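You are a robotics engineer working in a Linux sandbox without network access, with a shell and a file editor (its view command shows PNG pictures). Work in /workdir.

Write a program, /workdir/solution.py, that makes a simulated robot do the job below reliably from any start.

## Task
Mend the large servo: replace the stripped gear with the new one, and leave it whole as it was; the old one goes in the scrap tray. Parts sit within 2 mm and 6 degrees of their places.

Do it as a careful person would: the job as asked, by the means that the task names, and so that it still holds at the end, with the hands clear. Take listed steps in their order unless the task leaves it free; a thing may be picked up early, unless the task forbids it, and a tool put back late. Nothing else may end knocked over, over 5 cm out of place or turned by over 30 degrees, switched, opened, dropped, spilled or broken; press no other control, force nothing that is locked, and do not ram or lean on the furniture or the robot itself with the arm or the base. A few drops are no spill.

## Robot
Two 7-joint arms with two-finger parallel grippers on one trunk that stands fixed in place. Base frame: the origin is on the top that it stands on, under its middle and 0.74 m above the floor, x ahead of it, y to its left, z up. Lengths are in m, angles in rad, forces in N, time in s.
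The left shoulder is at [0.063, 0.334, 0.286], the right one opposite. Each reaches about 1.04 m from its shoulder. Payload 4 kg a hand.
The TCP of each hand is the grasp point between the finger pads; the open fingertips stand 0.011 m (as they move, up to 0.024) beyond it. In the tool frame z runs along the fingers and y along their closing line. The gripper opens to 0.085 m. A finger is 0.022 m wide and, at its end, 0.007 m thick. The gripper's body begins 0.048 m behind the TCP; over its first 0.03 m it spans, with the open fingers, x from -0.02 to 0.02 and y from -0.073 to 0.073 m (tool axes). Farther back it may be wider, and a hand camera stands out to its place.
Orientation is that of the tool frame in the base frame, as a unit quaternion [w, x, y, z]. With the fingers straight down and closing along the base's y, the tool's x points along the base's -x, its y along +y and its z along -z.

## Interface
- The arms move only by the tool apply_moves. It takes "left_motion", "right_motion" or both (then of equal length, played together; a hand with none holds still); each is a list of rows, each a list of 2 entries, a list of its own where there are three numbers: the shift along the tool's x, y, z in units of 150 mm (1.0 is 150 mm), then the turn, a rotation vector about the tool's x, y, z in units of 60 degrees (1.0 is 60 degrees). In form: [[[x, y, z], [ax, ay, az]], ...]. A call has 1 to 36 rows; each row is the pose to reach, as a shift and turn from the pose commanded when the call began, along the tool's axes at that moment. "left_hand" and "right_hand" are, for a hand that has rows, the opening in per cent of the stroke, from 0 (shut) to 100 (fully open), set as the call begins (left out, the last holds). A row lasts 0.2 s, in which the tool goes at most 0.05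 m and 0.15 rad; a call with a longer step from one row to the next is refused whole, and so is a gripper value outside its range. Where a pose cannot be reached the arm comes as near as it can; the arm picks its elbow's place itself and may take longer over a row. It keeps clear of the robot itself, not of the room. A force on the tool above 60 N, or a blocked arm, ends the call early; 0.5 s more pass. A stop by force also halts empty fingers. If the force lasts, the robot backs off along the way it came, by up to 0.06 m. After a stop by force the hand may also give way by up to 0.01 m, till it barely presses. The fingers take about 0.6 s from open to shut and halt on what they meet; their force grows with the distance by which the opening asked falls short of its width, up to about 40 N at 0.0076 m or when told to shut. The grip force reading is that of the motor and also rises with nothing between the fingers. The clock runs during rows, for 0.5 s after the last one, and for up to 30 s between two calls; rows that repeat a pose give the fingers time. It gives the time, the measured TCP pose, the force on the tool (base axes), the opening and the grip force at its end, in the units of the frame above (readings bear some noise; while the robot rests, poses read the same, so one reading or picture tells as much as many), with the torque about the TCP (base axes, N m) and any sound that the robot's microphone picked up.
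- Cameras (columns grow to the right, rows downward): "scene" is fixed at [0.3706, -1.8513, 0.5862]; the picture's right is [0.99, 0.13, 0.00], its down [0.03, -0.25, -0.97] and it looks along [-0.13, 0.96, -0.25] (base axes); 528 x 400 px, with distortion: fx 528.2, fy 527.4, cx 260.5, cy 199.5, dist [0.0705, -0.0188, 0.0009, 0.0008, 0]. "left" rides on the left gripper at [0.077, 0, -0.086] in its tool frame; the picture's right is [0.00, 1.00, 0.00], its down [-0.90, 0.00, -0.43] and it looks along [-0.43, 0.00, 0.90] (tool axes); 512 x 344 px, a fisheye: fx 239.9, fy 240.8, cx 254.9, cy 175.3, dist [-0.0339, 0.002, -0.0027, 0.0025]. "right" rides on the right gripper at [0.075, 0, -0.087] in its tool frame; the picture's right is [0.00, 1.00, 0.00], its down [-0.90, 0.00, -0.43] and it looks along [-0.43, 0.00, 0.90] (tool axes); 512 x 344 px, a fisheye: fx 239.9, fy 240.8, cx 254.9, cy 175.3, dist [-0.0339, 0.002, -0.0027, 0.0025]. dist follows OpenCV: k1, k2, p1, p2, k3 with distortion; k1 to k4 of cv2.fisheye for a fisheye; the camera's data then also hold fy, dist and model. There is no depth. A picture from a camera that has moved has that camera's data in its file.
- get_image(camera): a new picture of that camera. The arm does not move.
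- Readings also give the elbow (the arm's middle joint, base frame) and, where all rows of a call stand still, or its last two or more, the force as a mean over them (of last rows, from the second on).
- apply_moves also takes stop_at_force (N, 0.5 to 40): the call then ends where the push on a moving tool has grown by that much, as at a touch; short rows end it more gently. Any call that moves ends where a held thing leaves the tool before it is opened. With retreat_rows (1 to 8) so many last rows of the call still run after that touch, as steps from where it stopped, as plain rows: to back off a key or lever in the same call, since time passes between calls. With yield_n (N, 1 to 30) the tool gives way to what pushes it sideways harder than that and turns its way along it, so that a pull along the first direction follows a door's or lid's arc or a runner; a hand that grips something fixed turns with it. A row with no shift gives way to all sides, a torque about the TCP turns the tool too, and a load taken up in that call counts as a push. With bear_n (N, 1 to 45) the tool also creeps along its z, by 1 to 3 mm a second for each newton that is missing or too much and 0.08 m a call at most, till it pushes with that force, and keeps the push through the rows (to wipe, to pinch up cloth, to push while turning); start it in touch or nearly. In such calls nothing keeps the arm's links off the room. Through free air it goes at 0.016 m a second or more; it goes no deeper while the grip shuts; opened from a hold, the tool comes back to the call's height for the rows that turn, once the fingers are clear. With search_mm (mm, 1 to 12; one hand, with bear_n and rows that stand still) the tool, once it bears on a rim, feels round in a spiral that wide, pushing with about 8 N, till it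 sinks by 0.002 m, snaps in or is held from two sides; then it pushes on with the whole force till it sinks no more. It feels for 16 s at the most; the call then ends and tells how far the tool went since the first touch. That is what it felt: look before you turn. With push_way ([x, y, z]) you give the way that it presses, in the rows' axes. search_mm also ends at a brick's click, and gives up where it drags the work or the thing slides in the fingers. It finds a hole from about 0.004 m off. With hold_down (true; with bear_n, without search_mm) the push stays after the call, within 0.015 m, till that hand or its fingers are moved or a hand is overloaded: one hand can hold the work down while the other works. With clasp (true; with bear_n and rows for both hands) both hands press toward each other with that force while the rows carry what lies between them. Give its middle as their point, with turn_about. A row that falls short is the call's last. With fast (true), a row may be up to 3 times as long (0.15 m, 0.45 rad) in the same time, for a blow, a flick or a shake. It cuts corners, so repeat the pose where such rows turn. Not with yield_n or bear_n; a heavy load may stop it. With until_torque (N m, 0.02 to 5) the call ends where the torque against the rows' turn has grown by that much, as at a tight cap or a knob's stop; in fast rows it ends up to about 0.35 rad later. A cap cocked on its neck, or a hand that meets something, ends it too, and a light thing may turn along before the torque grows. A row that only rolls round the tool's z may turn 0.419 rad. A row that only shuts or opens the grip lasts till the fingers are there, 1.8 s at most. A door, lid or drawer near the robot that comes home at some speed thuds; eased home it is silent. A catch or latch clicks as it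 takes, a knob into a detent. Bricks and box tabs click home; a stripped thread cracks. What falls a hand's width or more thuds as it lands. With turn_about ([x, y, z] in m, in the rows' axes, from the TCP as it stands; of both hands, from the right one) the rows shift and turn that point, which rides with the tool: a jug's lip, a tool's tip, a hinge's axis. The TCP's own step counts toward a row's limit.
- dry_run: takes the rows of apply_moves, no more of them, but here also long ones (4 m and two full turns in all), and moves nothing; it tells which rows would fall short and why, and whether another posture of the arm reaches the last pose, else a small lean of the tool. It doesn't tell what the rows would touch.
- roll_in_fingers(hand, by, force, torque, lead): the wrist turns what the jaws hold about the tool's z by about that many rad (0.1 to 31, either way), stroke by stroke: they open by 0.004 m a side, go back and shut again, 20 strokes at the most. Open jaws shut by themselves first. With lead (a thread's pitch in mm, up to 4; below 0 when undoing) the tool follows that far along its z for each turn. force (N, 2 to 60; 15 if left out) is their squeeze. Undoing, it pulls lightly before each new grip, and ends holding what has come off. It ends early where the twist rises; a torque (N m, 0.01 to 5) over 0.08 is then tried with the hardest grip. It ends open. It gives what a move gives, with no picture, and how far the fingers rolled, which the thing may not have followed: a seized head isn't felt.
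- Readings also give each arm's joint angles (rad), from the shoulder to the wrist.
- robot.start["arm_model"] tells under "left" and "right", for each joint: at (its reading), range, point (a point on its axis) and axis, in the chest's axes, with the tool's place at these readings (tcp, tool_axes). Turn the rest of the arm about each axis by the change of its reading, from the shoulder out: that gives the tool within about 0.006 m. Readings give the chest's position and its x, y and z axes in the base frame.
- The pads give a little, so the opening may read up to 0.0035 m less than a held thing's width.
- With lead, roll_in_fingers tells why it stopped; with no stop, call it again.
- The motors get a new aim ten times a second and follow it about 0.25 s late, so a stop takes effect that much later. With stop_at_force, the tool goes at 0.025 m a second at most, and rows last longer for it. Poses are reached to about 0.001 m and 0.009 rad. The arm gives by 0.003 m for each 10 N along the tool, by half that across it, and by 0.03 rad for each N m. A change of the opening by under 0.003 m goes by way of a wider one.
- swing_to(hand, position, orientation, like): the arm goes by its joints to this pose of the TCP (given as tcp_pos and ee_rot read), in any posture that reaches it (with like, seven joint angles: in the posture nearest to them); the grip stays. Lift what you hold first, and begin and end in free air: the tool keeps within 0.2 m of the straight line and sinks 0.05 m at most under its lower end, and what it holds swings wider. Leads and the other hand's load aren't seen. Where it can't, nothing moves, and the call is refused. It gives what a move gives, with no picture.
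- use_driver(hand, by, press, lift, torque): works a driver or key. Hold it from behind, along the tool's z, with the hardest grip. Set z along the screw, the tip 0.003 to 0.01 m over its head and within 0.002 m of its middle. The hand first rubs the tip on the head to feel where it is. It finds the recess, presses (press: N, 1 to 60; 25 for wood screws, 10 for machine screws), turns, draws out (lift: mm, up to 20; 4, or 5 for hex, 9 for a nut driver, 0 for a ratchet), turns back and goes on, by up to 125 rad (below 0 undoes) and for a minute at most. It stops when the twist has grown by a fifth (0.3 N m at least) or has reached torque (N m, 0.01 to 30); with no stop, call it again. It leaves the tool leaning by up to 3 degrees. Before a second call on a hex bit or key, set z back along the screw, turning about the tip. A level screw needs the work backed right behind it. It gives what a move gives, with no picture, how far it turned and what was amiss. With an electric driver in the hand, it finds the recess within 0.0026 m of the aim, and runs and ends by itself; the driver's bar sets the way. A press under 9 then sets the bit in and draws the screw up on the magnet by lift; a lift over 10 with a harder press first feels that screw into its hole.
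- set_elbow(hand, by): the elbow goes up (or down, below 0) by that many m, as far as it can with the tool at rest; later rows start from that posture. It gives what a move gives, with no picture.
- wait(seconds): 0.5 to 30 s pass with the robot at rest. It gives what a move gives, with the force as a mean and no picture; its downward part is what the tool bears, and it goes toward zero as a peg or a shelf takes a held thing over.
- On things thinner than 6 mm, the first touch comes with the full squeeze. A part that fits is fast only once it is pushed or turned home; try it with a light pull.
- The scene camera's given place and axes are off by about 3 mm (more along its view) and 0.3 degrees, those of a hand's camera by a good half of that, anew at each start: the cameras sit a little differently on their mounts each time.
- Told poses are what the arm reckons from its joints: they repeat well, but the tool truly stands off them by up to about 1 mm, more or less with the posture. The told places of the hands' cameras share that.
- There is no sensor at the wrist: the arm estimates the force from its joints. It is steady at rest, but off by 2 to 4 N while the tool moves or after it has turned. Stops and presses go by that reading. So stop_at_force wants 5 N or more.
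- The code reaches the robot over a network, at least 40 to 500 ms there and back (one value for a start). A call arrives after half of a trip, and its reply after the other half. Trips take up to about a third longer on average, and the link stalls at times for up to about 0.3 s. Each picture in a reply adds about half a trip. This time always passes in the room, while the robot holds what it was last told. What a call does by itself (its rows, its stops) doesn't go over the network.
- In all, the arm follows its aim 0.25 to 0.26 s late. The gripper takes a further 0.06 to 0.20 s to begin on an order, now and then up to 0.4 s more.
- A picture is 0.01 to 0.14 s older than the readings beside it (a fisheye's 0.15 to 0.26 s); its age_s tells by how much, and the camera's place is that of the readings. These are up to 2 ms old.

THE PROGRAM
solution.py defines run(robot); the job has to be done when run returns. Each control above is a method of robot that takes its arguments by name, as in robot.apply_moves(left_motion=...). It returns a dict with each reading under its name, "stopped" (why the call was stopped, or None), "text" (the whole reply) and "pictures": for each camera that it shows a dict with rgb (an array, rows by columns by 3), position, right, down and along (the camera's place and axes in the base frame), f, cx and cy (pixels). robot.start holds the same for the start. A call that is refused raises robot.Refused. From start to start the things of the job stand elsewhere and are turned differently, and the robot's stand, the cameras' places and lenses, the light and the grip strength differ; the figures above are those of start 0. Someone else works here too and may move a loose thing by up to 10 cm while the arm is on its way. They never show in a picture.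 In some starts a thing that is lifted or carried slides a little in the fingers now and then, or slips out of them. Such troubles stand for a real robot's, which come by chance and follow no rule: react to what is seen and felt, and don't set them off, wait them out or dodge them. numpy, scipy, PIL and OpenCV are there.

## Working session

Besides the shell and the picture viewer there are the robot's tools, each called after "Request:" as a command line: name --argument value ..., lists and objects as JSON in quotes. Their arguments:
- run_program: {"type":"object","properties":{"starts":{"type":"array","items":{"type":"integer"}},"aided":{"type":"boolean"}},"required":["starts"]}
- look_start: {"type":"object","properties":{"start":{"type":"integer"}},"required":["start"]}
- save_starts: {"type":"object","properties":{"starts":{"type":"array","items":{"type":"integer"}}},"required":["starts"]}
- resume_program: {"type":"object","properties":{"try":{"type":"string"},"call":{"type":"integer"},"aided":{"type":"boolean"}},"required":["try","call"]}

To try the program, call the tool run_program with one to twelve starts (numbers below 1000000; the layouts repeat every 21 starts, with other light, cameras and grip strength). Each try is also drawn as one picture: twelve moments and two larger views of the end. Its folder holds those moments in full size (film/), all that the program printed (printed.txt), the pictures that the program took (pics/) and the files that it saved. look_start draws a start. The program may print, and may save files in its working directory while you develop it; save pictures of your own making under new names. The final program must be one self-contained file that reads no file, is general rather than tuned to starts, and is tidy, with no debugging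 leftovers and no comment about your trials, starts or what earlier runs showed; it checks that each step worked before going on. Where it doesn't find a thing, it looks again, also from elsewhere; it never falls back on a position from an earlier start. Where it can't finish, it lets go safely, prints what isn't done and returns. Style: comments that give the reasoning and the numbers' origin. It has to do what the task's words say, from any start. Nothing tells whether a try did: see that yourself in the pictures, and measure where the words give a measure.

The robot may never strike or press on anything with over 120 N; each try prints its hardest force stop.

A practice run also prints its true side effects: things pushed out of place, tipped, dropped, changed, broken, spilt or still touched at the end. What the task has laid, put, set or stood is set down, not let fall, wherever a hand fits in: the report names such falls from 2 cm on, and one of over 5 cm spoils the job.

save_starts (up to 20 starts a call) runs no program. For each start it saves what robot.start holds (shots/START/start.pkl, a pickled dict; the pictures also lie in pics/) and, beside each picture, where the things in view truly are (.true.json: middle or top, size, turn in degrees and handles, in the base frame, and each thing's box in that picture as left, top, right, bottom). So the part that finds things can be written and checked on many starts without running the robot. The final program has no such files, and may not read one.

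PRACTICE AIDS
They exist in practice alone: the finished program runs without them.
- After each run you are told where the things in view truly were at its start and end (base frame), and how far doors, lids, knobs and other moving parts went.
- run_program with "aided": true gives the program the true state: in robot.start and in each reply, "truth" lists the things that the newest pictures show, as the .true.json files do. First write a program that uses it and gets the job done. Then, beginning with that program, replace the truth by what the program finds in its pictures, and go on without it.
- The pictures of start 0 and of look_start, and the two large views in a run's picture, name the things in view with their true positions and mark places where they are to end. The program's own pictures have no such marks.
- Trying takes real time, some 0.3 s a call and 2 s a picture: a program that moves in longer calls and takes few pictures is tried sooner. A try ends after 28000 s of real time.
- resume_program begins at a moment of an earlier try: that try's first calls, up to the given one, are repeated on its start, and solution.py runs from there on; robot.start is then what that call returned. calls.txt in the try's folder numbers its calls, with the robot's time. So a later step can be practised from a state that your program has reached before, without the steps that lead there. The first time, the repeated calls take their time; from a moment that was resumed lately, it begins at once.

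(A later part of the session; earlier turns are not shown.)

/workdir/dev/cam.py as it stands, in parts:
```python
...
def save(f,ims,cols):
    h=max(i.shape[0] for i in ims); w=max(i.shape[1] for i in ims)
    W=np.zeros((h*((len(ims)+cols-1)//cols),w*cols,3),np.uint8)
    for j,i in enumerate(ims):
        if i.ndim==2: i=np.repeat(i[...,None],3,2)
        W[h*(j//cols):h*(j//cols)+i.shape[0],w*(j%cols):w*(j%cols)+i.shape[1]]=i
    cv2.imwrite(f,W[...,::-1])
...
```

Request:
run_program --starts '[6384,6385,6386,6387,6388,6389,6390,6391,6392,6393,6394,6395]'

```text
start 6384: the program ran to its end; ended at 462 s after 241 calls; force stops 0; side effects: none; picture: runs/050_start6384/film.png
truly, at the start (base frame, m): new gear middle [0.071, -0.227, 0.012], turned 65.0 degrees; gear cover middle [0.123, -0.23, 0.062], turned 90.0 degrees; drive wheel middle [0.123, -0.214, 0.086], turned 90.0 degrees; scrap top [0.262, -0.112, 0.004], turned 114.0 degrees; scrap tray middle [0.262, -0.112, 0.012], turned 114.0 degrees; puzzle piece middle [0.223, -0.621, 0.009], turned 3.0 degrees; gear holder middle [0.214, -0.41, 0.011], turned 84.0 degrees; puzzle piece middle [0.223, -0.718, 0.009], turned 179.0 degrees; trackball ball middle [0.127, 0.027, 0.025], turned -36.0 degrees; small dish middle [0.127, 0.027, 0.011], turned 61.0 degrees
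truly, at the end (base frame, m): gear cover middle [0.123, -0.23, 0.062], turned 90.0 degrees; drive wheel middle [0.123, -0.215, 0.086], turned 90.0 degrees; stripped gear middle [0.263, -0.113, 0.012], turned 59.0 degrees; scrap top [0.262, -0.112, 0.004], turned 114.0 degrees; puzzle piece middle [0.223, -0.718, 0.009], turned 179.0 degrees; puzzle piece middle [0.083, -0.718, 0.009], turned -1.0 degrees; puzzle piece middle [0.223, -0.621, 0.009], turned 3.0 degrees; small dish middle [0.073, -0.62, 0.011], turned 90.0 degrees; puzzle piece middle [0.223, -0.815, 0.009], turned 87.0 degrees; puzzle piece middle [0.083, -0.815, 0.009], turned 92.0 degrees; gear holder middle [0.214, -0.41, 0.011], turned 84.0 degrees
The servo is mended, and the stripped gear lies in the scrap tray.

start 6385: the program ran to its end; ended at 445 s after 282 calls; force stops 0; side effects: none; picture: runs/050_start6385/film.png
truly, at the start (base frame, m): new gear middle [0.161, 0.321, 0.008], turned 45.0 degrees; gear cover middle [0.177, 0.03, 0.062], turned -90.0 degrees; drive wheel middle [0.177, 0.014, 0.086], turned -90.0 degrees; scrap top [0.275, -0.013, 0.004], turned 92.0 degrees; leaflet middle [0.504, 0.001, 0.133], turned -94.0 degrees; scrap tray middle [0.275, -0.013, 0.012], turned 92.0 degrees; trackball ball middle [0.238, -0.247, 0.025], turned 179.0 degrees; small dish middle [0.238, -0.247, 0.011], turned -84.0 degrees; gear holder middle [0.121, 0.147, 0.011], turned -121.0 degrees; small dish middle [0.227, 0.42, 0.011], turned -90.0 degrees
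truly, at the end (base frame, m): new gear middle [0.085, 0.297, 0.008], turned 43.0 degrees; output gear middle [0.179, -0.101, 0.017], turned -90.0 degrees; gear cover middle [0.28, 0.199, 0.013], turned -90.0 degrees; drive wheel middle [0.279, 0.099, 0.008], turned -120.0 degrees; stripped gear middle [0.273, -0.013, 0.012], turned -150.0 degrees; scrap top [0.275, -0.013, 0.004], turned 92.0 degrees; position card middle [0.466, -0.435, 0.124], turned -90.0 degrees; puzzle piece middle [0.217, 0.615, 0.009], turned -88.0 degrees; puzzle piece middle [0.077, 0.615, 0.009], turned -93.0 degrees; puzzle piece middle [0.217, 0.518, 0.009], turned 179.0 degrees; puzzle piece middle [0.077, 0.518, 0.009], turned -1.0 degrees; trackball ball middle [0.238, -0.247, 0.025], turned 179.0 degrees; small dish middle [0.238, -0.247, 0.011], turned -84.0 degrees; puzzle piece middle [0.077, 0.421, 0.009], turned -177.0 degrees; small dish middle [0.227, 0.42, 0.011], turned -90.0 degrees
Trying again: the fingers shut to 0.0 mm, which isn't the new gear.
Not done: fitting the new gear (the new gear is nowhere to be seen).
Not done: fitting the output gear.
Not done: fitting the gear cover.
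Not done: fitting the drive wheel.
Not done: pressing all home.
Not done: looking the servo over.
Not done: putting the stripped gear in the tray.

start 6386: the program ran to its end; ended at 318 s after 189 calls; force stops 0; side effects: none; picture: runs/050_start6386/film.png
truly, at the start (base frame, m): new gear middle [0.266, 0.554, 0.008], turned -84.0 degrees; gear cover middle [0.173, 0.52, 0.062], turned 90.0 degrees; drive wheel middle [0.173, 0.536, 0.086], turned 90.0 degrees; scrap top [0.093, 0.598, 0.004], turned 62.0 degrees; trackball ball middle [0.099, 0.749, 0.025], turned 16.0 degrees; small dish middle [0.099, 0.749, 0.011], turned 113.0 degrees; scrap tray middle [0.093, 0.598, 0.012], turned 62.0 degrees; puzzle piece middle [0.273, 0.129, 0.009], turned 3.0 degrees; puzzle piece middle [0.273, 0.032, 0.009], turned 179.0 degrees; puzzle piece middle [0.273, -0.065, 0.009], turned 87.0 degrees; puzzle piece middle [0.133, 0.032, 0.009], turned -1.0 degrees; small dish middle [0.123, 0.13, 0.011], turned 90.0 degrees; position card middle [-0.116, 0.985, 0.124], turned 90.0 degrees
truly, at the end (base frame, m): gear cover middle [0.173, 0.52, 0.062], turned 90.0 degrees; drive wheel middle [0.173, 0.535, 0.086], turned 90.0 degrees; stripped gear middle [0.095, 0.598, 0.012], turned 0.0 degrees; scrap top [0.093, 0.598, 0.004], turned 62.0 degrees; trackball ball middle [0.099, 0.749, 0.025], turned 16.0 degrees; small dish middle [0.099, 0.749, 0.011], turned 113.0 degrees; scrap tray middle [0.093, 0.598, 0.012], turned 62.0 degrees; leaflet middle [-0.119, 0.442, 0.133], turned 84.0 degrees; puzzle piece middle [0.273, -0.065, 0.009], turned 87.0 degrees
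The servo is mended, and the stripped gear lies in the scrap tray.

start 6387: the program ran to its end; ended at 351 s after 206 calls; force stops 0; side effects: none; picture: runs/050_start6387/film.png
truly, at the start (base frame, m): new gear middle [0.119, 0.22, 0.02], turned -101.0 degrees; gear cover middle [0.177, 0.03, 0.062], turned -90.0 degrees; drive wheel middle [0.177, 0.014, 0.086], turned -90.0 degrees; scrap top [0.067, -0.151, 0.004], turned -92.0 degrees; leaflet middle [0.461, 0.106, 0.133], turned -91.0 degrees; trackball ball middle [0.246, -0.151, 0.025], turned 167.0 degrees; small dish middle [0.246, -0.151, 0.011], turned -96.0 degrees; position card middle [0.466, -0.435, 0.124], turned -90.0 degrees; small dish middle [0.227, 0.42, 0.011], turned -90.0 degrees; gear holder middle [0.136, 0.198, 0.011], turned -112.0 degrees
truly, at the end (base frame, m): new gear middle [0.177, 0.033, 0.06], turned -10.0 degrees; gear cover middle [0.177, 0.03, 0.062], turned -90.0 degrees; drive wheel middle [0.177, 0.014, 0.086], turned -90.0 degrees; stripped gear middle [0.067, -0.15, 0.012], turned -98.0 degrees; scrap top [0.067, -0.151, 0.004], turned -92.0 degrees; position card middle [0.466, -0.435, 0.124], turned -90.0 degrees; puzzle piece middle [0.217, 0.615, 0.009], turned -88.0 degrees; puzzle piece middle [0.077, 0.615, 0.009], turned -93.0 degrees; puzzle piece middle [0.217, 0.518, 0.009], turned 179.0 degrees; puzzle piece middle [0.077, 0.518, 0.009], turned -1.0 degrees; puzzle piece middle [0.077, 0.421, 0.009], turned -177.0 degrees; small dish middle [0.227, 0.42, 0.011], turned -90.0 degrees
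The servo is mended, and the stripped gear lies in the scrap tray.

start 6388: the program ran to its end; ended at 353 s after 200 calls; force stops 0; side effects: none; picture: runs/050_start6388/film.png
truly, at the start (base frame, m): new gear middle [0.258, -0.01, 0.008], turned 113.0 degrees; gear cover middle [0.177, 0.03, 0.062], turned -90.0 degrees; drive wheel middle [0.177, 0.014, 0.086], turned -90.0 degrees; scrap top [0.198, -0.187, 0.004], turned -79.0 degrees; leaflet middle [0.498, 0.025, 0.133], turned -90.0 degrees; position card middle [0.466, -0.435, 0.124], turned -90.0 degrees; trackball ball middle [0.327, -0.087, 0.025], turned 179.0 degrees; small dish middle [0.327, -0.087, 0.011], turned -84.0 degrees; scrap tray middle [0.198, -0.187, 0.012], turned -79.0 degrees; small dish middle [0.227, 0.42, 0.011], turned -90.0 degrees; gear holder middle [0.082, 0.125, 0.011], turned -103.0 degrees
truly, at the end (base frame, m): new gear middle [0.177, 0.033, 0.06], turned 128.0 degrees; gear cover middle [0.177, 0.03, 0.062], turned -90.0 degrees; drive wheel middle [0.177, 0.015, 0.086], turned -91.0 degrees; stripped gear middle [0.197, -0.187, 0.012], turned -150.0 degrees; scrap top [0.198, -0.187, 0.004], turned -79.0 degrees; position card middle [0.466, -0.435, 0.124], turned -90.0 degrees; puzzle piece middle [0.217, 0.615, 0.009], turned -88.0 degrees; puzzle piece middle [0.077, 0.615, 0.009], turned -93.0 degrees; puzzle piece middle [0.217, 0.518, 0.009], turned 179.0 degrees; puzzle piece middle [0.077, 0.518, 0.009], turned -1.0 degrees; puzzle piece middle [0.077, 0.421, 0.009], turned -177.0 degrees; small dish middle [0.227, 0.42, 0.011], turned -90.0 degrees
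The servo is mended, and the stripped gear lies in the scrap tray.

start 6389: the program ran to its end; ended at 395 s after 213 calls; force stops 0; side effects: none; picture: runs/050_start6389/film.png
truly, at the start (base frame, m): new gear middle [0.217, 0.014, 0.008], turned 166.0 degrees; gear cover middle [0.127, 0.03, 0.062], turned -90.0 degrees; drive wheel middle [0.127, 0.014, 0.086], turned -90.0 degrees; scrap top [0.099, -0.204, 0.004], turned -54.0 degrees; leaflet middle [0.429, 0.069, 0.133], turned -95.0 degrees; position card middle [0.416, -0.435, 0.124], turned -90.0 degrees; trackball ball middle [0.26, -0.085, 0.025], turned -173.0 degrees; small dish middle [0.26, -0.085, 0.011], turned -76.0 degrees
truly, at the end (base frame, m): new gear middle [0.127, 0.033, 0.06], turned 148.0 degrees; gear cover middle [0.127, 0.03, 0.062], turned -90.0 degrees; drive wheel middle [0.127, 0.014, 0.086], turned -90.0 degrees; stripped gear middle [0.101, -0.206, 0.012], turned -30.0 degrees; scrap top [0.099, -0.204, 0.004], turned -54.0 degrees; position card middle [0.416, -0.435, 0.124], turned -90.0 degrees; puzzle piece middle [0.167, 0.615, 0.009], turned -88.0 degrees; puzzle piece middle [0.167, 0.518, 0.009], turned 179.0 degrees; small dish middle [0.177, 0.42, 0.011], turned -90.0 degrees
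The servo is mended, and the stripped gear lies in the scrap tray.

start 6390: the program ran to its end; ended at 401 s after 199 calls; force stops 0; side effects: none; picture: runs/050_start6390/film.png
truly, at the start (base frame, m): new gear middle [0.095, -0.154, 0.008], turned 88.0 degrees; gear cover middle [0.123, -0.23, 0.062], turned 90.0 degrees; drive wheel middle [0.123, -0.214, 0.086], turned 90.0 degrees; scrap top [0.135, -0.009, 0.004], turned 65.0 degrees; gear holder middle [0.248, -0.42, 0.011], turned 130.0 degrees; puzzle piece middle [0.223, -0.621, 0.009], turned 3.0 degrees
truly, at the end (base frame, m): gear cover middle [0.123, -0.23, 0.062], turned 90.0 degrees; drive wheel middle [0.123, -0.215, 0.086], turned 91.0 degrees; stripped gear middle [0.137, -0.01, 0.012], turned 10.0 degrees; scrap top [0.135, -0.009, 0.004], turned 65.0 degrees; puzzle piece middle [0.223, -0.718, 0.009], turned 179.0 degrees; puzzle piece middle [0.083, -0.718, 0.009], turned -1.0 degrees; puzzle piece middle [0.223, -0.621, 0.009], turned 3.0 degrees; small dish middle [0.073, -0.62, 0.011], turned 90.0 degrees; puzzle piece middle [0.223, -0.815, 0.009], turned 87.0 degrees; puzzle piece middle [0.083, -0.815, 0.009], turned 92.0 degrees; gear holder middle [0.248, -0.42, 0.011], turned 130.0 degrees
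The servo is mended, and the stripped gear lies in the scrap tray.

start 6391: the program ran to its end; ended at 383 s after 205 calls; force stops 0; side effects: none; picture: runs/050_start6391/film.png
truly, at the start (base frame, m): new gear middle [0.064, 0.237, 0.008], turned 51.0 degrees; gear cover middle [0.177, 0.03, 0.062], turned -90.0 degrees; drive wheel middle [0.177, 0.014, 0.086], turned -90.0 degrees; scrap top [0.133, -0.146, 0.004], turned -58.0 degrees; leaflet middle [0.366, 0.134, 0.133], turned -91.0 degrees; trackball ball middle [0.295, -0.176, 0.025], turned 154.0 degrees; small dish middle [0.295, -0.176, 0.011], turned -109.0 degrees; small dish middle [0.227, 0.42, 0.011], turned -90.0 degrees; scrap tray middle [0.133, -0.146, 0.012], turned -58.0 degrees; puzzle piece middle [0.217, 0.518, 0.009], turned 179.0 degrees
truly, at the end (base frame, m): gear cover middle [0.177, 0.03, 0.062], turned -90.0 degrees; drive wheel middle [0.177, 0.014, 0.086], turned -91.0 degrees; stripped gear middle [0.134, -0.144, 0.012], turned -118.0 degrees; scrap top [0.133, -0.146, 0.004], turned -58.0 degrees; position card middle [0.466, -0.435, 0.124], turned -90.0 degrees; puzzle piece middle [0.217, 0.615, 0.009], turned -88.0 degrees; puzzle piece middle [0.077, 0.615, 0.009], turned -93.0 degrees; puzzle piece middle [0.217, 0.518, 0.009], turned 179.0 degrees; puzzle piece middle [0.077, 0.518, 0.009], turned -1.0 degrees; puzzle piece middle [0.077, 0.421, 0.009], turned -177.0 degrees; small dish middle [0.227, 0.42, 0.011], turned -90.0 degrees
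The servo is mended, and the stripped gear lies in the scrap tray.

start 6392: the program ran to its end; ended at 360 s after 222 calls; force stops 0; side effects: none; picture: runs/050_start6392/film.png
truly, at the start (base frame, m): new gear middle [0.204, 0.071, 0.008], turned -47.0 degrees; gear cover middle [0.127, 0.03, 0.062], turned -90.0 degrees; drive wheel middle [0.127, 0.014, 0.086], turned -90.0 degrees; scrap top [0.11, -0.124, 0.004], turned -65.0 degrees; leaflet middle [0.446, 0.055, 0.133], turned -92.0 degrees; position card middle [0.416, -0.435, 0.124], turned -90.0 degrees; trackball ball middle [0.28, -0.053, 0.025], turned 150.0 degrees; small dish middle [0.28, -0.053, 0.011], turned -113.0 degrees; gear holder middle [0.13, 0.189, 0.011], turned -104.0 degrees
truly, at the end (base frame, m): new gear middle [0.127, 0.033, 0.06], turned -138.0 degrees; gear cover middle [0.127, 0.03, 0.062], turned -90.0 degrees; drive wheel middle [0.127, 0.015, 0.086], turned -90.0 degrees; stripped gear middle [0.11, -0.124, 0.012], turned -90.0 degrees; scrap top [0.11, -0.124, 0.004], turned -65.0 degrees; position card middle [0.416, -0.435, 0.124], turned -90.0 degrees; puzzle piece middle [0.167, 0.615, 0.009], turned -88.0 degrees; puzzle piece middle [0.027, 0.615, 0.009], turned -93.0 degrees; puzzle piece middle [0.167, 0.518, 0.009], turned 179.0 degrees; puzzle piece middle [0.027, 0.518, 0.009], turned -1.0 degrees; small dish middle [0.177, 0.42, 0.011], turned -90.0 degrees; puzzle piece middle [0.027, 0.421, 0.009], turned -177.0 degrees
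Trying again: the gear cover slipped out of the fingers.
The servo is mended, and the stripped gear lies in the scrap tray.

start 6393: the program ran to its end; ended at 322 s after 202 calls; force stops 0; side effects: none; picture: runs/050_start6393/film.png
truly, at the start (base frame, m): new gear middle [0.224, 0.107, 0.008], turned -107.0 degrees; gear cover middle [0.177, 0.03, 0.062], turned -90.0 degrees; drive wheel middle [0.177, 0.014, 0.086], turned -90.0 degrees; scrap top [0.15, -0.123, 0.004], turned -76.0 degrees; leaflet middle [0.477, 0.06, 0.133], turned -81.0 degrees; trackball ball middle [0.281, -0.237, 0.025], turned -160.0 degrees; small dish middle [0.281, -0.237, 0.011], turned -63.0 degrees; position card middle [0.466, -0.435, 0.124], turned -90.0 degrees; scrap tray middle [0.15, -0.123, 0.012], turned -76.0 degrees
truly, at the end (base frame, m): new gear middle [0.177, 0.033, 0.06], turned -77.0 degrees; gear cover middle [0.177, 0.03, 0.062], turned -90.0 degrees; drive wheel middle [0.177, 0.014, 0.086], turned -89.0 degrees; stripped gear middle [0.154, -0.102, 0.012], turned -120.0 degrees; scrap top [0.15, -0.123, 0.004], turned -76.0 degrees; position card middle [0.466, -0.435, 0.124], turned -90.0 degrees; puzzle piece middle [0.217, 0.615, 0.009], turned -88.0 degrees; puzzle piece middle [0.077, 0.615, 0.009], turned -93.0 degrees; puzzle piece middle [0.217, 0.518, 0.009], turned 179.0 degrees; puzzle piece middle [0.077, 0.518, 0.009], turned -1.0 degrees; puzzle piece middle [0.077, 0.421, 0.009], turned -177.0 degrees; small dish middle [0.227, 0.42, 0.011], turned -90.0 degrees; trackball ball middle [0.281, -0.237, 0.025], turned -160.0 degrees; small dish middle [0.281, -0.237, 0.011], turned -63.0 degrees
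The servo is mended, and the stripped gear lies in the scrap tray.

start 6394: the program ran to its end; ended at 308 s after 193 calls; force stops 0; side effects: none; picture: runs/050_start6394/film.png
truly, at the start (base frame, m): new gear middle [0.26, 0.147, 0.008], turned 53.0 degrees; gear cover middle [0.177, 0.03, 0.062], turned -90.0 degrees; drive wheel middle [0.177, 0.014, 0.086], turned -90.0 degrees; scrap top [0.181, -0.138, 0.004], turned -100.0 degrees; leaflet middle [0.453, 0.066, 0.133], turned -89.0 degrees; trackball ball middle [0.289, -0.137, 0.025], turned 154.0 degrees; small dish middle [0.289, -0.137, 0.011], turned -109.0 degrees; gear holder middle [0.151, 0.186, 0.011], turned -123.0 degrees; small dish middle [0.227, 0.42, 0.011], turned -90.0 degrees; position card middle [0.466, -0.435, 0.124], turned -90.0 degrees; scrap tray middle [0.181, -0.138, 0.012], turned -100.0 degrees
truly, at the end (base frame, m): new gear middle [0.177, 0.033, 0.06], turned 6.0 degrees; gear cover middle [0.177, 0.03, 0.062], turned -90.0 degrees; drive wheel middle [0.177, 0.014, 0.086], turned -90.0 degrees; stripped gear middle [0.184, -0.118, 0.012], turned -89.0 degrees; scrap top [0.181, -0.138, 0.004], turned -100.0 degrees; position card middle [0.466, -0.435, 0.124], turned -90.0 degrees; puzzle piece middle [0.217, 0.615, 0.009], turned -88.0 degrees; puzzle piece middle [0.077, 0.615, 0.009], turned -93.0 degrees; puzzle piece middle [0.217, 0.518, 0.009], turned 179.0 degrees; puzzle piece middle [0.077, 0.518, 0.009], turned -1.0 degrees; puzzle piece middle [0.077, 0.421, 0.009], turned -177.0 degrees; small dish middle [0.227, 0.42, 0.011], turned -90.0 degrees
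The servo is mended, and the stripped gear lies in the scrap tray.

start 6395: the program ran to its end; ended at 408 s after 225 calls; force stops 0; side effects: none; picture: runs/050_start6395/film.png
truly, at the start (base frame, m): new gear middle [0.124, 0.007, 0.011], turned 0.0 degrees; gear cover middle [0.177, 0.03, 0.062], turned -90.0 degrees; drive wheel middle [0.177, 0.014, 0.086], turned -90.0 degrees; scrap top [0.274, 0.076, 0.004], turned -76.0 degrees; leaflet middle [0.449, 0.009, 0.133], turned -89.0 degrees; trackball ball middle [0.24, -0.149, 0.025], turned -177.0 degrees; small dish middle [0.24, -0.149, 0.011], turned -80.0 degrees; position card middle [0.466, -0.435, 0.124], turned -90.0 degrees; scrap tray middle [0.274, 0.076, 0.012], turned -76.0 degrees; small dish middle [0.227, 0.42, 0.011], turned -90.0 degrees
truly, at the end (base frame, m): gear cover middle [0.177, 0.03, 0.062], turned -91.0 degrees; drive wheel middle [0.177, 0.015, 0.086], turned -71.0 degrees; stripped gear middle [0.274, 0.077, 0.012], turned -121.0 degrees; scrap top [0.274, 0.076, 0.004], turned -76.0 degrees; position card middle [0.466, -0.435, 0.124], turned -90.0 degrees; puzzle piece middle [0.217, 0.615, 0.009], turned -88.0 degrees; puzzle piece middle [0.077, 0.615, 0.009], turned -93.0 degrees; puzzle piece middle [0.217, 0.518, 0.009], turned 179.0 degrees; puzzle piece middle [0.077, 0.518, 0.009], turned -1.0 degrees; puzzle piece middle [0.077, 0.421, 0.009], turned -177.0 degrees; small dish middle [0.227, 0.42, 0.011], turned -90.0 degrees
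The servo is mended, and the stripped gear lies in the scrap tray.
```

View /workdir/runs/050_start6385/film.png

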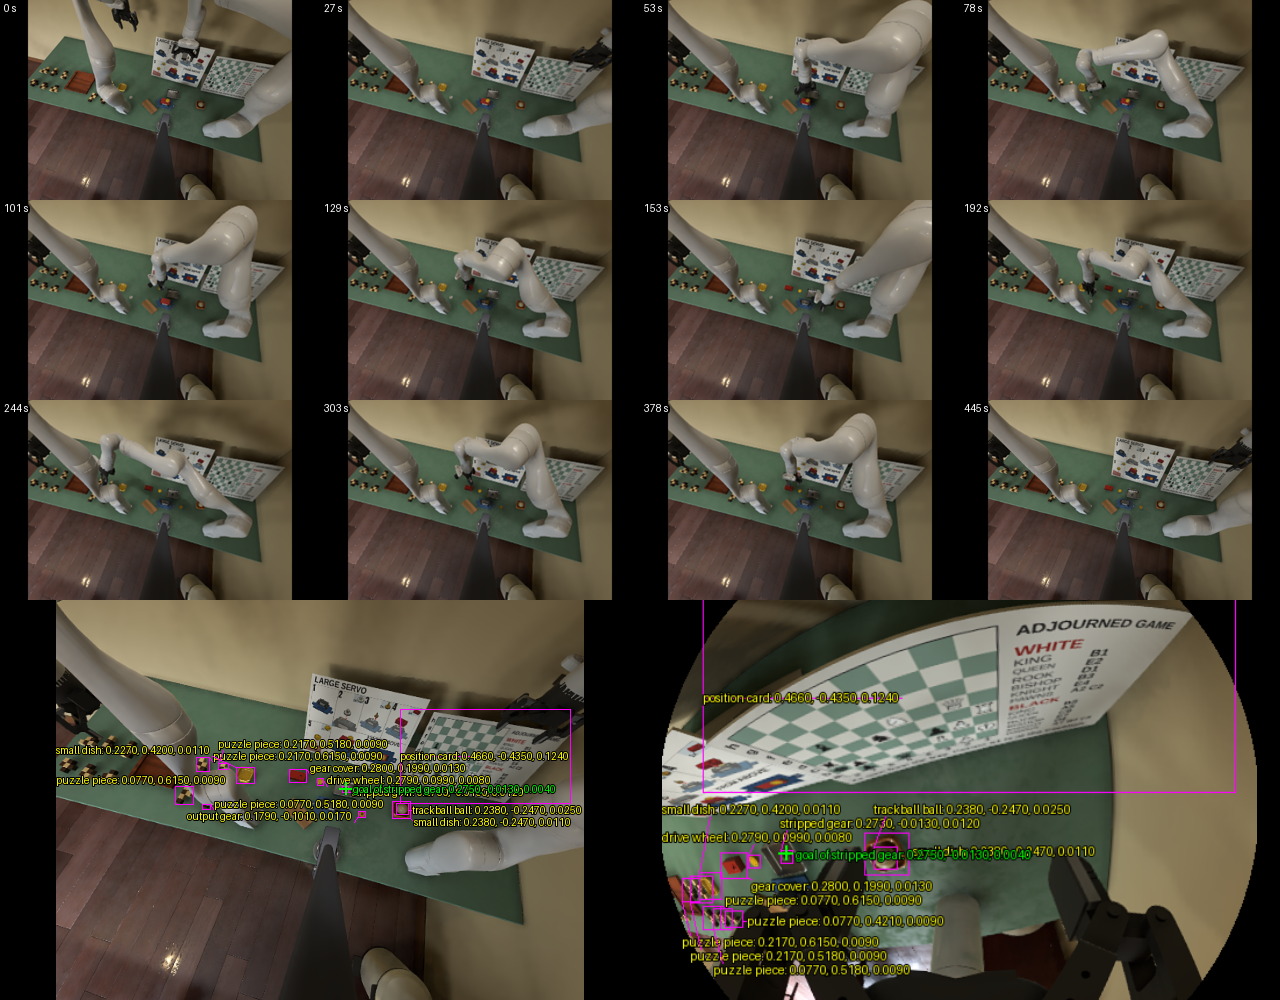

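```bash
cd /workdir && ls runs/050_start6385 runs/050_start6385/pics | tr '\n' ' ' | cut -c1-2500; echo; cat runs/050_start6385/pics/$(ls runs/050_start6385/pics | grep json | sed -n 30p); head -c 600 runs/050_start6385/calls.txt; cat dev/pm.py dev/pl.py
```

```text
runs/050_start6385: calls.txt film film.png pics printed.txt solution.py  runs/050_start6385/pics: 000_left.json 000_left.png 000_right.json 000_right.png 000_scene.json 000_scene.png 007_left.json 007_left.png 008_right.json 008_right.png 012_right.json 012_right.png 013_left.json 013_left.png 018_left.json 018_left.png 019_right.json 019_right.png 024_right.json 024_right.png 028_right.json 028_right.png 031_right.json 031_right.png 035_right.json 035_right.png 040_right.json 040_right.png 043_right.json 043_right.png 048_right.json 048_right.png 052_right.json 052_right.png 057_right.json 057_right.png 063_right.json 063_right.png 067_right.json 067_right.png 085_right.json 085_right.png 103_right.json 103_right.png 118_right.json 118_right.png 126_right.json 126_right.png 134_right.json 134_right.png 140_right.json 140_right.png 143_right.json 143_right.png 152_right.json 152_right.png 159_right.json 159_right.png 162_right.json 162_right.png 166_right.json 166_right.png 169_right.json 169_right.png 172_right.json 172_right.png 175_right.json 175_right.png 179_right.json 179_right.png 182_right.json 182_right.png 185_right.json 185_right.png 189_right.json 189_right.png 192_right.json 192_right.png 195_right.json 195_right.png 198_right.json 198_right.png 201_right.json 201_right.png 207_right.json 207_right.png 212_right.json 212_right.png 215_right.json 215_right.png 218_right.json 218_right.png 221_right.json 221_right.png 226_right.json 226_right.png 232_right.json 232_right.png 235_right.json 235_right.png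 240_right.json 240_right.png 245_right.json 245_right.png 250_right.json 250_right.png 253_right.json 253_right.png 256_right.json 256_right.png 260_right.json 260_right.png 269_right.json 269_right.png 280_right.json 280_right.png 284_right.json 284_right.png 289_right.json 289_right.png 294_right.json 294_right.png 299_right.json 299_right.png 303_right.json 303_right.png 306_right.json 306_right.png 310_right.json 310_right.png 314_right.json 314_right.png 317_right.json 317_right.png 

{"position": [0.1173, 0.5348, 0.1948], "right": [0.8646, 0.5024, 0.0004], "down": [0.4965, -0.8543, -0.1536], "along": [-0.0768, 0.133, -0.9882], "f": 239.9, "cx": 254.9, "cy": 175.3, "fy": 240.8, "dist": [-0.0339, 0.002, -0.0027, 0.0025], "model": "fisheye", "age_s": 0.245}1 2.9 s apply_moves
2 6.5 s apply_moves
3 9.4 s apply_moves
4 13.1 s apply_moves
5 13.2 s get_image
6 13.7 s get_image
7 15.6 s apply_moves
8 18.5 s apply_moves
9 18.7 s get_image
10 19.1 s get_image
11 23.0 s apply_moves
12 26.8 s apply_moves
13 30.0 s apply_moves
14 30.2 s get_image
15 30.6 s get_image
16 31.3 s dry_run
17 34.1 s apply_moves
18 36.8 s apply_moves
19 37.0 s get_image
20 37.4 s dry_run
21 40.9 s apply_moves
22 41.0 s get_image
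23 42.5 s dry_run
24 44.0 s apply_moves
25 44.2 s get_image
26 44.7 s dry_run
27 47.6 s apply_moves
28 47.8 s get_image
29 48.2 s dry_run
30 51.1 s appl"""pm.py run out x y z half n... : crops round a point"""
import sys,glob,json,numpy as np
from PIL import Image, ImageDraw
def proj(c,p):
    v=np.array([c['right'],c['down'],c['along']])@(np.array(p)-c['position']); a=np.hypot(*v[:2]); t=np.arctan2(a,v[2])
    s=t*np.polyval(np.r_[c['dist'][::-1],1],t*t)/a
    return c['cx']+c['f']*v[0]*s, c['cy']+c['fy']*v[1]*s, np.linalg.norm(v)
r=glob.glob(f'runs/{sys.argv[1]}')[0]; p=[float(x) for x in sys.argv[3:6]]; half=float(sys.argv[6]); ns=sys.argv[7:]
w,h=(300,300) if half else (384,258); W=Image.new('RGB',(min(4,len(ns))*w,((len(ns)+3)//4)*h))
for i,n in enumerate(ns):
    f=glob.glob(f'{r}/pics/{int(n):03d}_*.png')[0]; im=Image.open(f)
    if half:
        u,v,d=proj(json.load(open(f[:-3]+'json')),p); k=240*half/d; im=im.crop((int(u-k),int(v-k),int(u+k),int(v+k)))
    im=im.resize((w,h),Image.LANCZOS); ImageDraw.Draw(im).text((3,3),n,fill='yellow'); W.paste(im,((i%4)*w,(i//4)*h))
W.save(sys.argv[2])
"""pl.py run [from] : list pictures with time and approx TCP"""
import json,glob,sys,numpy as np
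r=glob.glob(f'runs/{sys.argv[1]}')[0]; a=int(sys.argv[2]) if len(sys.argv)>2 else 1; z=int(sys.argv[3]) if len(sys.argv)>3 else 9999
G=[l.split() for l in open(r+'/calls.txt') if 'get_image' in l]
fs=[f for f in sorted(glob.glob(r+'/pics/*.json')) if 'true' not in f and '/000_' not in f]
for f,g in zip(fs,G):
    n=f.split('/')[-1]
    if not a<=int(n[:3])<=z: continue
    c=json.load(open(f)); al,dn=np.array(c['along']),np.array(c['down']); X=-.43*al-.9*dn; Z=.9*al-.43*dn
    p=c['position']-.076*X+.087*Z
    print(f"{n[:5]} {float(g[1]):.0f}s ({p[0]*1e3:.0f},{p[1]*1e3:.0f},{p[2]*1e3:.0f}) y{np.degrees(np.arctan2(X[1],X[0])):.0f} l{np.degrees(np.arccos(min(1,-Z[2]/np.linalg.norm(Z)))):.0f}",end='; ')
print()
```

```bash
cd /workdir && python3 dev/pl.py 050_start6385 1 205 | fold -w 200; python3 dev/pm.py 050_start6385 /tmp/a.png 0.12 0.31 0.008 0.09 13 48 52 57 63 143 152 159 162 166 169 172
```

```text
007_l 13s (420,330,321) y-0 l0; 008_r 14s (419,-329,321) y-0 l0; 012_r 19s (407,-422,320) y-15 l0; 013_l 19s (266,35,321) y-55 l0; 018_l 30s (153,677,321) y75 l0; 019_r 31s (266,-35,320) y55 l0; 024_r
 37s (148,40,191) y-180 l14; 028_r 41s (180,40,195) y90 l0; 031_r 44s (177,30,151) y90 l0; 035_r 48s (158,41,148) y150 l14; 040_r 53s (194,42,148) y30 l14; 043_r 56s (274,-15,146) y30 l0; 048_r 62s (2
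75,-14,145) y-60 l0; 052_r 66s (175,303,93) y-60 l14; 057_r 72s (225,285,96) y60 l0; 063_r 80s (200,260,96) y-150 l0; 067_r 87s (178,15,158) y165 l0; 085_r 112s (177,31,130) y89 l0; 103_r 138s (176,15
,145) y89 l0; 118_r 158s (177,34,134) y104 l0; 126_r 169s (274,-13,86) y44 l0; 134_r 179s (274,-13,125) y30 l0; 140_r 186s (275,-11,125) y-90 l0; 143_r 191s (179,317,82) y-15 l20; 152_r 201s (180,322,
153) y-0 l14; 159_r 214s (124,523,81) y120 l34; 162_r 216s (124,523,80) y120 l34; 166_r 218s (124,523,80) y120 l34; 169_r 223s (170,448,80) y120 l35; 172_r 226s (192,393,84) y150 l35; 175_r 228s (169,
447,80) y120 l35; 179_r 233s (244,496,80) y90 l35; 182_r 236s (281,468,80) y60 l34; 185_r 239s (208,468,80) y120 l34; 189_r 244s (182,491,175) y120 l34; 192_r 246s (182,491,175) y120 l34; 195_r 248s (
182,491,175) y120 l34; 198_r 253s (168,404,175) y150 l34; 201_r 254s (168,404,175) y150 l34; 
```

View /tmp/a.png

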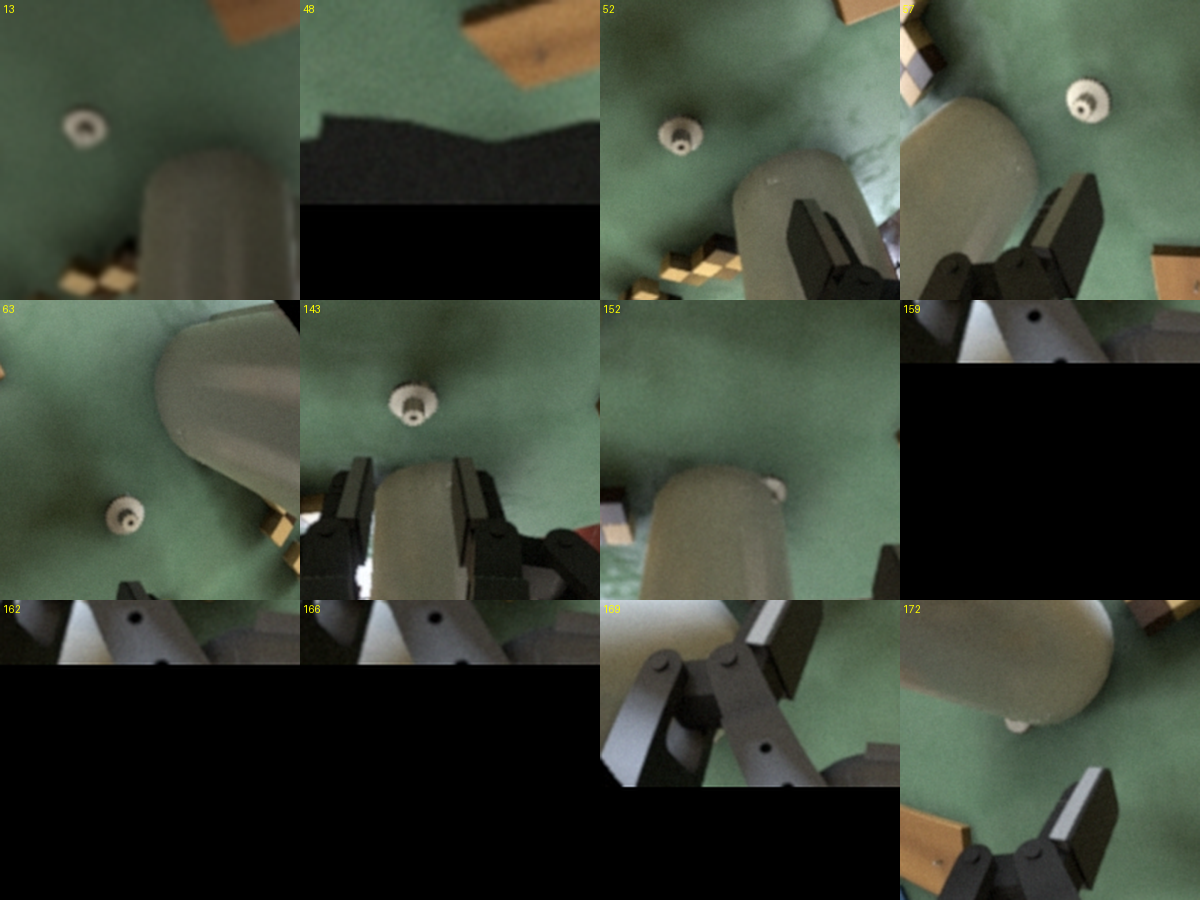

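```bash
cd /workdir && python3 dev/pl.py 050_start6385 205 | fold -w 200; python3 dev/pm.py 050_start6385 /tmp/a.png 0.085 0.297 0.008 0.05 152 172 198 207 212 226 240 269; awk '$2>188 && $2<216' runs/050_start6385/calls.txt | tr '\n' ';'; cat dev/x_tight.py | head -40
```

```text
207_r 263s (35,230,258) y90 l34; 212_r 272s (177,509,141) y120 l34; 215_r 274s (176,509,141) y120 l34; 218_r 275s (176,509,141) y120 l34; 221_r 281s (229,321,155) y90 l0; 226_r 286s (177,311,153) y-30
 l14; 232_r 298s (195,262,155) y-150 l0; 235_r 300s (305,201,95) y-150 l0; 240_r 306s (304,200,95) y90 l0; 245_r 313s (304,201,95) y-30 l0; 250_r 321s (240,532,83) y90 l34; 253_r 323s (240,531,83) y90
 l34; 256_r 325s (239,532,83) y90 l34; 260_r 336s (134,222,136) y60 l14; 269_r 351s (134,223,136) y-120 l14; 280_r 373s (123,215,136) y180 l14; 284_r 379s (300,165,95) y-180 l0; 289_r 386s (299,165,95
) y60 l0; 294_r 393s (300,166,95) y-60 l0; 299_r 401s (389,275,95) y30 l0; 303_r 407s (407,226,92) y150 l14; 306_r 410s (390,277,95) y-150 l0; 310_r 419s (177,333,83) y150 l35; 314_r 421s (177,333,83)
 y150 l35; 317_r 423s (188,332,175) y120 l34; 
116 191.0 s apply_moves;117 191.2 s get_image;118 192.4 s apply_moves;119 194.2 s apply_moves;120 195.9 s apply_moves;121 197.6 s apply_moves;122 199.2 s apply_moves;123 199.5 s dry_run;124 201.2 s apply_moves;125 201.3 s get_image;126 201.7 s dry_run;127 205.8 s apply_moves;128 208.6 s apply_moves;129 211.5 s apply_moves;130 214.0 s apply_moves;131 214.2 s get_image;132 214.5 s dry_run;133 215.8 s apply_moves;def _test(robot):
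    from PIL import Image
    J=Job(robot)
    for st in (J.find_servo,J.measure_servo): J.persist(st)
    J.persist(J.lay_ready,J.wheel)
    arm=J.take(J.cover,J.arms); c=J.cover
    goal=J.servo.pose*Pose([-.018,.0695,0],turn_z(np.radians(-5)))
    tool=goal*arm.held.inverse()
    arm.slide(Pose(np.r_[tool.p[:2],arm.pose.p[2]],tool.R)); arm.slide(tool.raised(LIFT)); arm.hover=arm.pose
    arm.feel(.06); log('laid',(arm.measured*arm.held).p*1000); c.pose=goal; J.let_go(arm)
    c.lose(); J.locate(c)
    G=upright_grasps(c); o=J.offer_to_mount(c); log('efforts',o.efforts)
    for op in (.056,.044):
      for i in range(len(o.efforts)):
        T=c.pose*G[i]; lean=np.degrees(np.arcsin(T.R[2,0]))
        if abs(wrap(T.yaw-1.5))<.5 and (round(lean/10),round(G.p[i,0]*100)) in K(G,c):
            if not arm.travel(T.shifted(-LIFT*T.axis),op): log('no way'); continue
            arm.slide(T.shifted(-.03*T.axis)); r=arm.feel(.03,force=10,step=.005,way=-T.axis)
            log('RESULT',op,T.p*1000,'lean %.0f'%lean,r,'miss',(arm.measured.p-T.p)*1000,'F',arm.read('wrist_force'),'M',arm.read('moment')*100)
            if op>.05:
                for cam in ('scene',arm.name): Image.fromarray(robot.get_image(camera=cam)['pictures'][cam]['rgb']).save(f'my_{i}_{cam}.png')
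            arm.back_off()
def K(G,c):
    T=c.pose*G; k=[(round(np.degrees(np.arcsin(T.R[i,2,0]))/10),round(G.p[i,0]*100)) for i in range(len(G.p)) if abs(wrap(T[i].yaw-1.5))<.5]
    return [q for q in k if q[0] in (-1,-2)]
```

View /tmp/a.png

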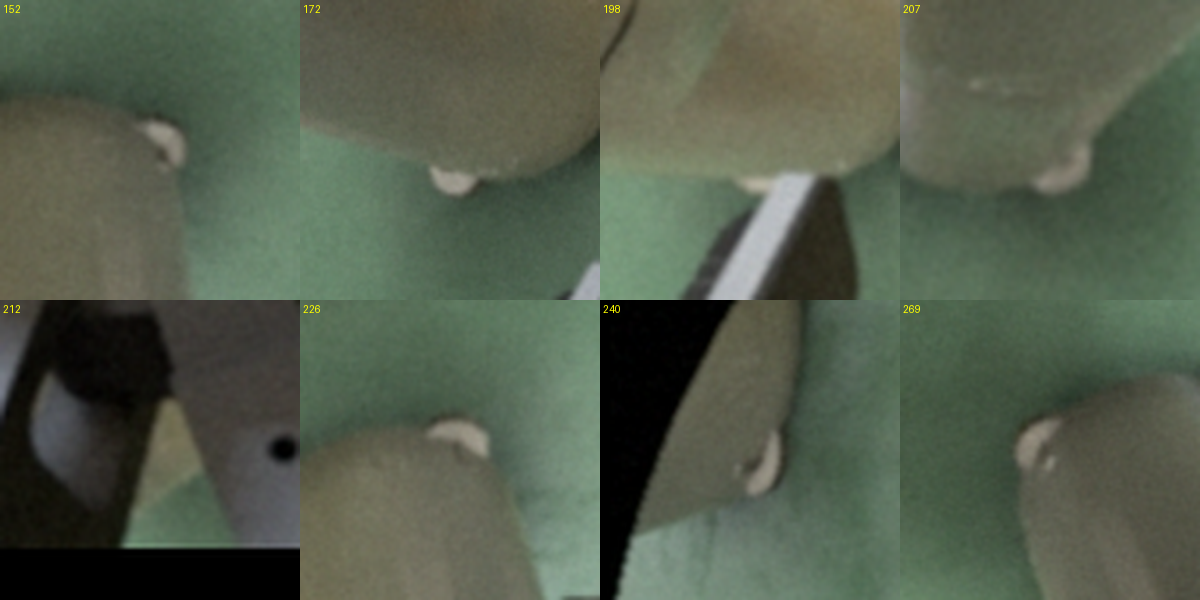

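```bash
cd /workdir && python3 dev/pl.py 050_start6395 1 | fold -w 200; grep -n "def fit_ring" -A42 dev/p3*.py
```

```text
007_l 14s (419,330,321) y-0 l0; 008_r 14s (418,-330,320) y0 l0; 012_r 20s (370,-510,320) y-30 l0; 013_l 21s (266,36,321) y-55 l0; 018_l 32s (152,677,320) y75 l0; 019_r 32s (265,-36,320) y55 l0; 024_r 
38s (109,44,151) y90 l0; 030_r 46s (240,80,151) y-60 l0; 035_r 53s (176,29,150) y60 l0; 039_r 56s (265,74,145) y60 l0; 046_r 66s (266,75,146) y180 l0; 050_r 69s (120,5,141) y-150 l0; 055_r 76s (119,5,
141) y60 l0; 058_r 81s (120,6,141) y-30 l0; 062_r 87s (175,14,158) y-15 l0; 081_r 115s (177,30,130) y90 l0; 098_r 144s (176,14,144) y90 l0; 114_r 166s (176,33,134) y74 l0; 122_r 177s (273,76,86) y45 l
0; 130_r 188s (275,77,125) y30 l0; 136_r 195s (276,76,125) y150 l0; 141_r 207s (118,4,88) y-7 l4; 155_r 229s (159,-99,155) y30 l0; 159_r 232s (164,-101,95) y30 l0; 163_r 238s (165,-100,95) y150 l0; 16
9_r 248s (165,-99,95) y-90 l0; 172_r 256s (159,-99,82) y-14 l0; 188_r 284s (176,33,140) y60 l0; 192_r 287s (259,-40,93) y45 l0; 206_r 310s (176,35,144) y90 l14; 209_r 313s (280,299,80) y89 l0; 229_r 3
49s (176,30,146) y90 l0; 232_r 352s (240,200,79) y90 l0; 252_r 385s (176,29,145) y90 l0; 255_r 388s (276,75,125) y90 l0; 260_r 396s (276,77,125) y-150 l1; 
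275:def fit_ring(views, thing, pose):
276-    """The pose, turned as little as can be to match the thing's ring of holes, if one shows."""
277-    if thing.ring is None:
278-        return pose
279-    count, radius, z = thing.ring
280-    angles, waves = all_round(10 * count), []
281-    for view in views:
282-        pixels = view.project(pose.apply(turn_z(angles) @ [radius, 0, z]))
283-        bright = sample(view.bright, pixels) + 0.01
284-        dark = 1 - bright / ndimage.uniform_filter1d(bright, 10, mode="wrap")
285-        waves.append(np.mean(sample(view.seen, pixels) * dark * np.exp(1j * count * angles)))
286-    # Round the ring the holes make a wave of 0.13 or more in the brightness.
287-    wave = max(waves, key=abs)
288-    return pose * Pose(0 * UP, turn_z(np.angle(wave) / count)) if abs(wave) > 0.04 else pose
```

```bash
cd /workdir && python3 dev/pm.py 050_start6395 /tmp/a.png 0.177 0.014 0.093 0.02 35 62 252 255; python3 dev/pm.py 050_start6395 /tmp/b.png 0.24 0.2 0.015 0.02 81 98 209 232; python3 -c "
from PIL import Image
a,b=Image.open('/tmp/a.png'),Image.open('/tmp/b.png'); W=Image.new('RGB',(1200,600)); W.paste(a,(0,0)); W.paste(b,(0,300)); W.save('/tmp/a.png')"; awk '$2>84 && $2<116 || $2>348 && $2<386' runs/050_start6395/calls.txt | tr '\n' ';' | sed 's/apply_moves/mv/g'; cat dev/ring2.py | head -30
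```

```text
47 84.7 s dry_run;48 86.3 s mv;49 86.6 s get_image;50 88.0 s mv;51 90.0 s mv;52 91.8 s mv;53 95.4 s mv;54 97.8 s mv;55 98.4 s dry_run;56 101.8 s mv;57 104.2 s mv;58 106.8 s mv;59 108.6 s mv;60 110.4 s mv;61 110.8 s dry_run;62 114.8 s mv;63 115.1 s get_image;191 348.5 s mv;192 348.8 s get_image;193 349.4 s dry_run;194 351.6 s mv;195 351.9 s get_image;196 353.3 s mv;197 355.3 s mv;198 357.1 s mv;199 360.1 s mv;200 363.6 s mv;201 365.9 s mv;202 366.9 s mv;203 369.6 s mv;204 371.2 s mv;205 373.0 s mv;206 374.4 s mv;207 377.0 s mv;208 379.4 s mv;209 381.2 s mv;210 382.8 s mv;211 383.1 s dry_run;212 384.5 s mv;213 384.8 s get_image;214 385.5 s dry_run;exec(open('/workdir/dev/off.py').read())
wheel=make_parts()[0]; rows=[]
for f in sorted(glob.glob('runs/0[1-4]*/views.pkl')):
    if int(f[5:8])<18: continue
    V=load(f)
    for i,P in enumerate(V):
        T={t['name']:t for t in P.get('truth') or []}; t=T.get('drive wheel')
        if not t or P.get('part')=='drive wheel': continue
        d=np.linalg.norm(np.array(t['centre'])-P['tcp'])
        if d>0.14: continue
        v=mkview(P)
        if t['tilt']>2: continue
        true=tpose(t,wheel); 
        if v.agreement(wheel,true)[1]<.5: continue
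        g=true*Pose(0*UP,turn_z(0.15)); p=fit_thing([v],wheel,g,ON_A_LEVEL,reach=.006); q=fit_ring([v],wheel,p)
        rows.append((d,q is not p,np.degrees(wrap(q.yaw-true.yaw,np.pi/6)),true.p[2]))
        if q is not p and abs(rows[-1][2])>3: print(f,i,np.round(rows[-1],3))
r=np.array(rows,float)
for a,b in ((0,.075),(.075,.1),(.1,.14)):
    s=r[(r[:,0]>=a)&(r[:,0]<b)]; ok=s[s[:,1]>0]
    print(a,b,len(s),'read',len(ok),'rms %.2f max %.2f'%(np.sqrt((ok[:,2]**2).mean()),abs(ok[:,2]).max()))
```

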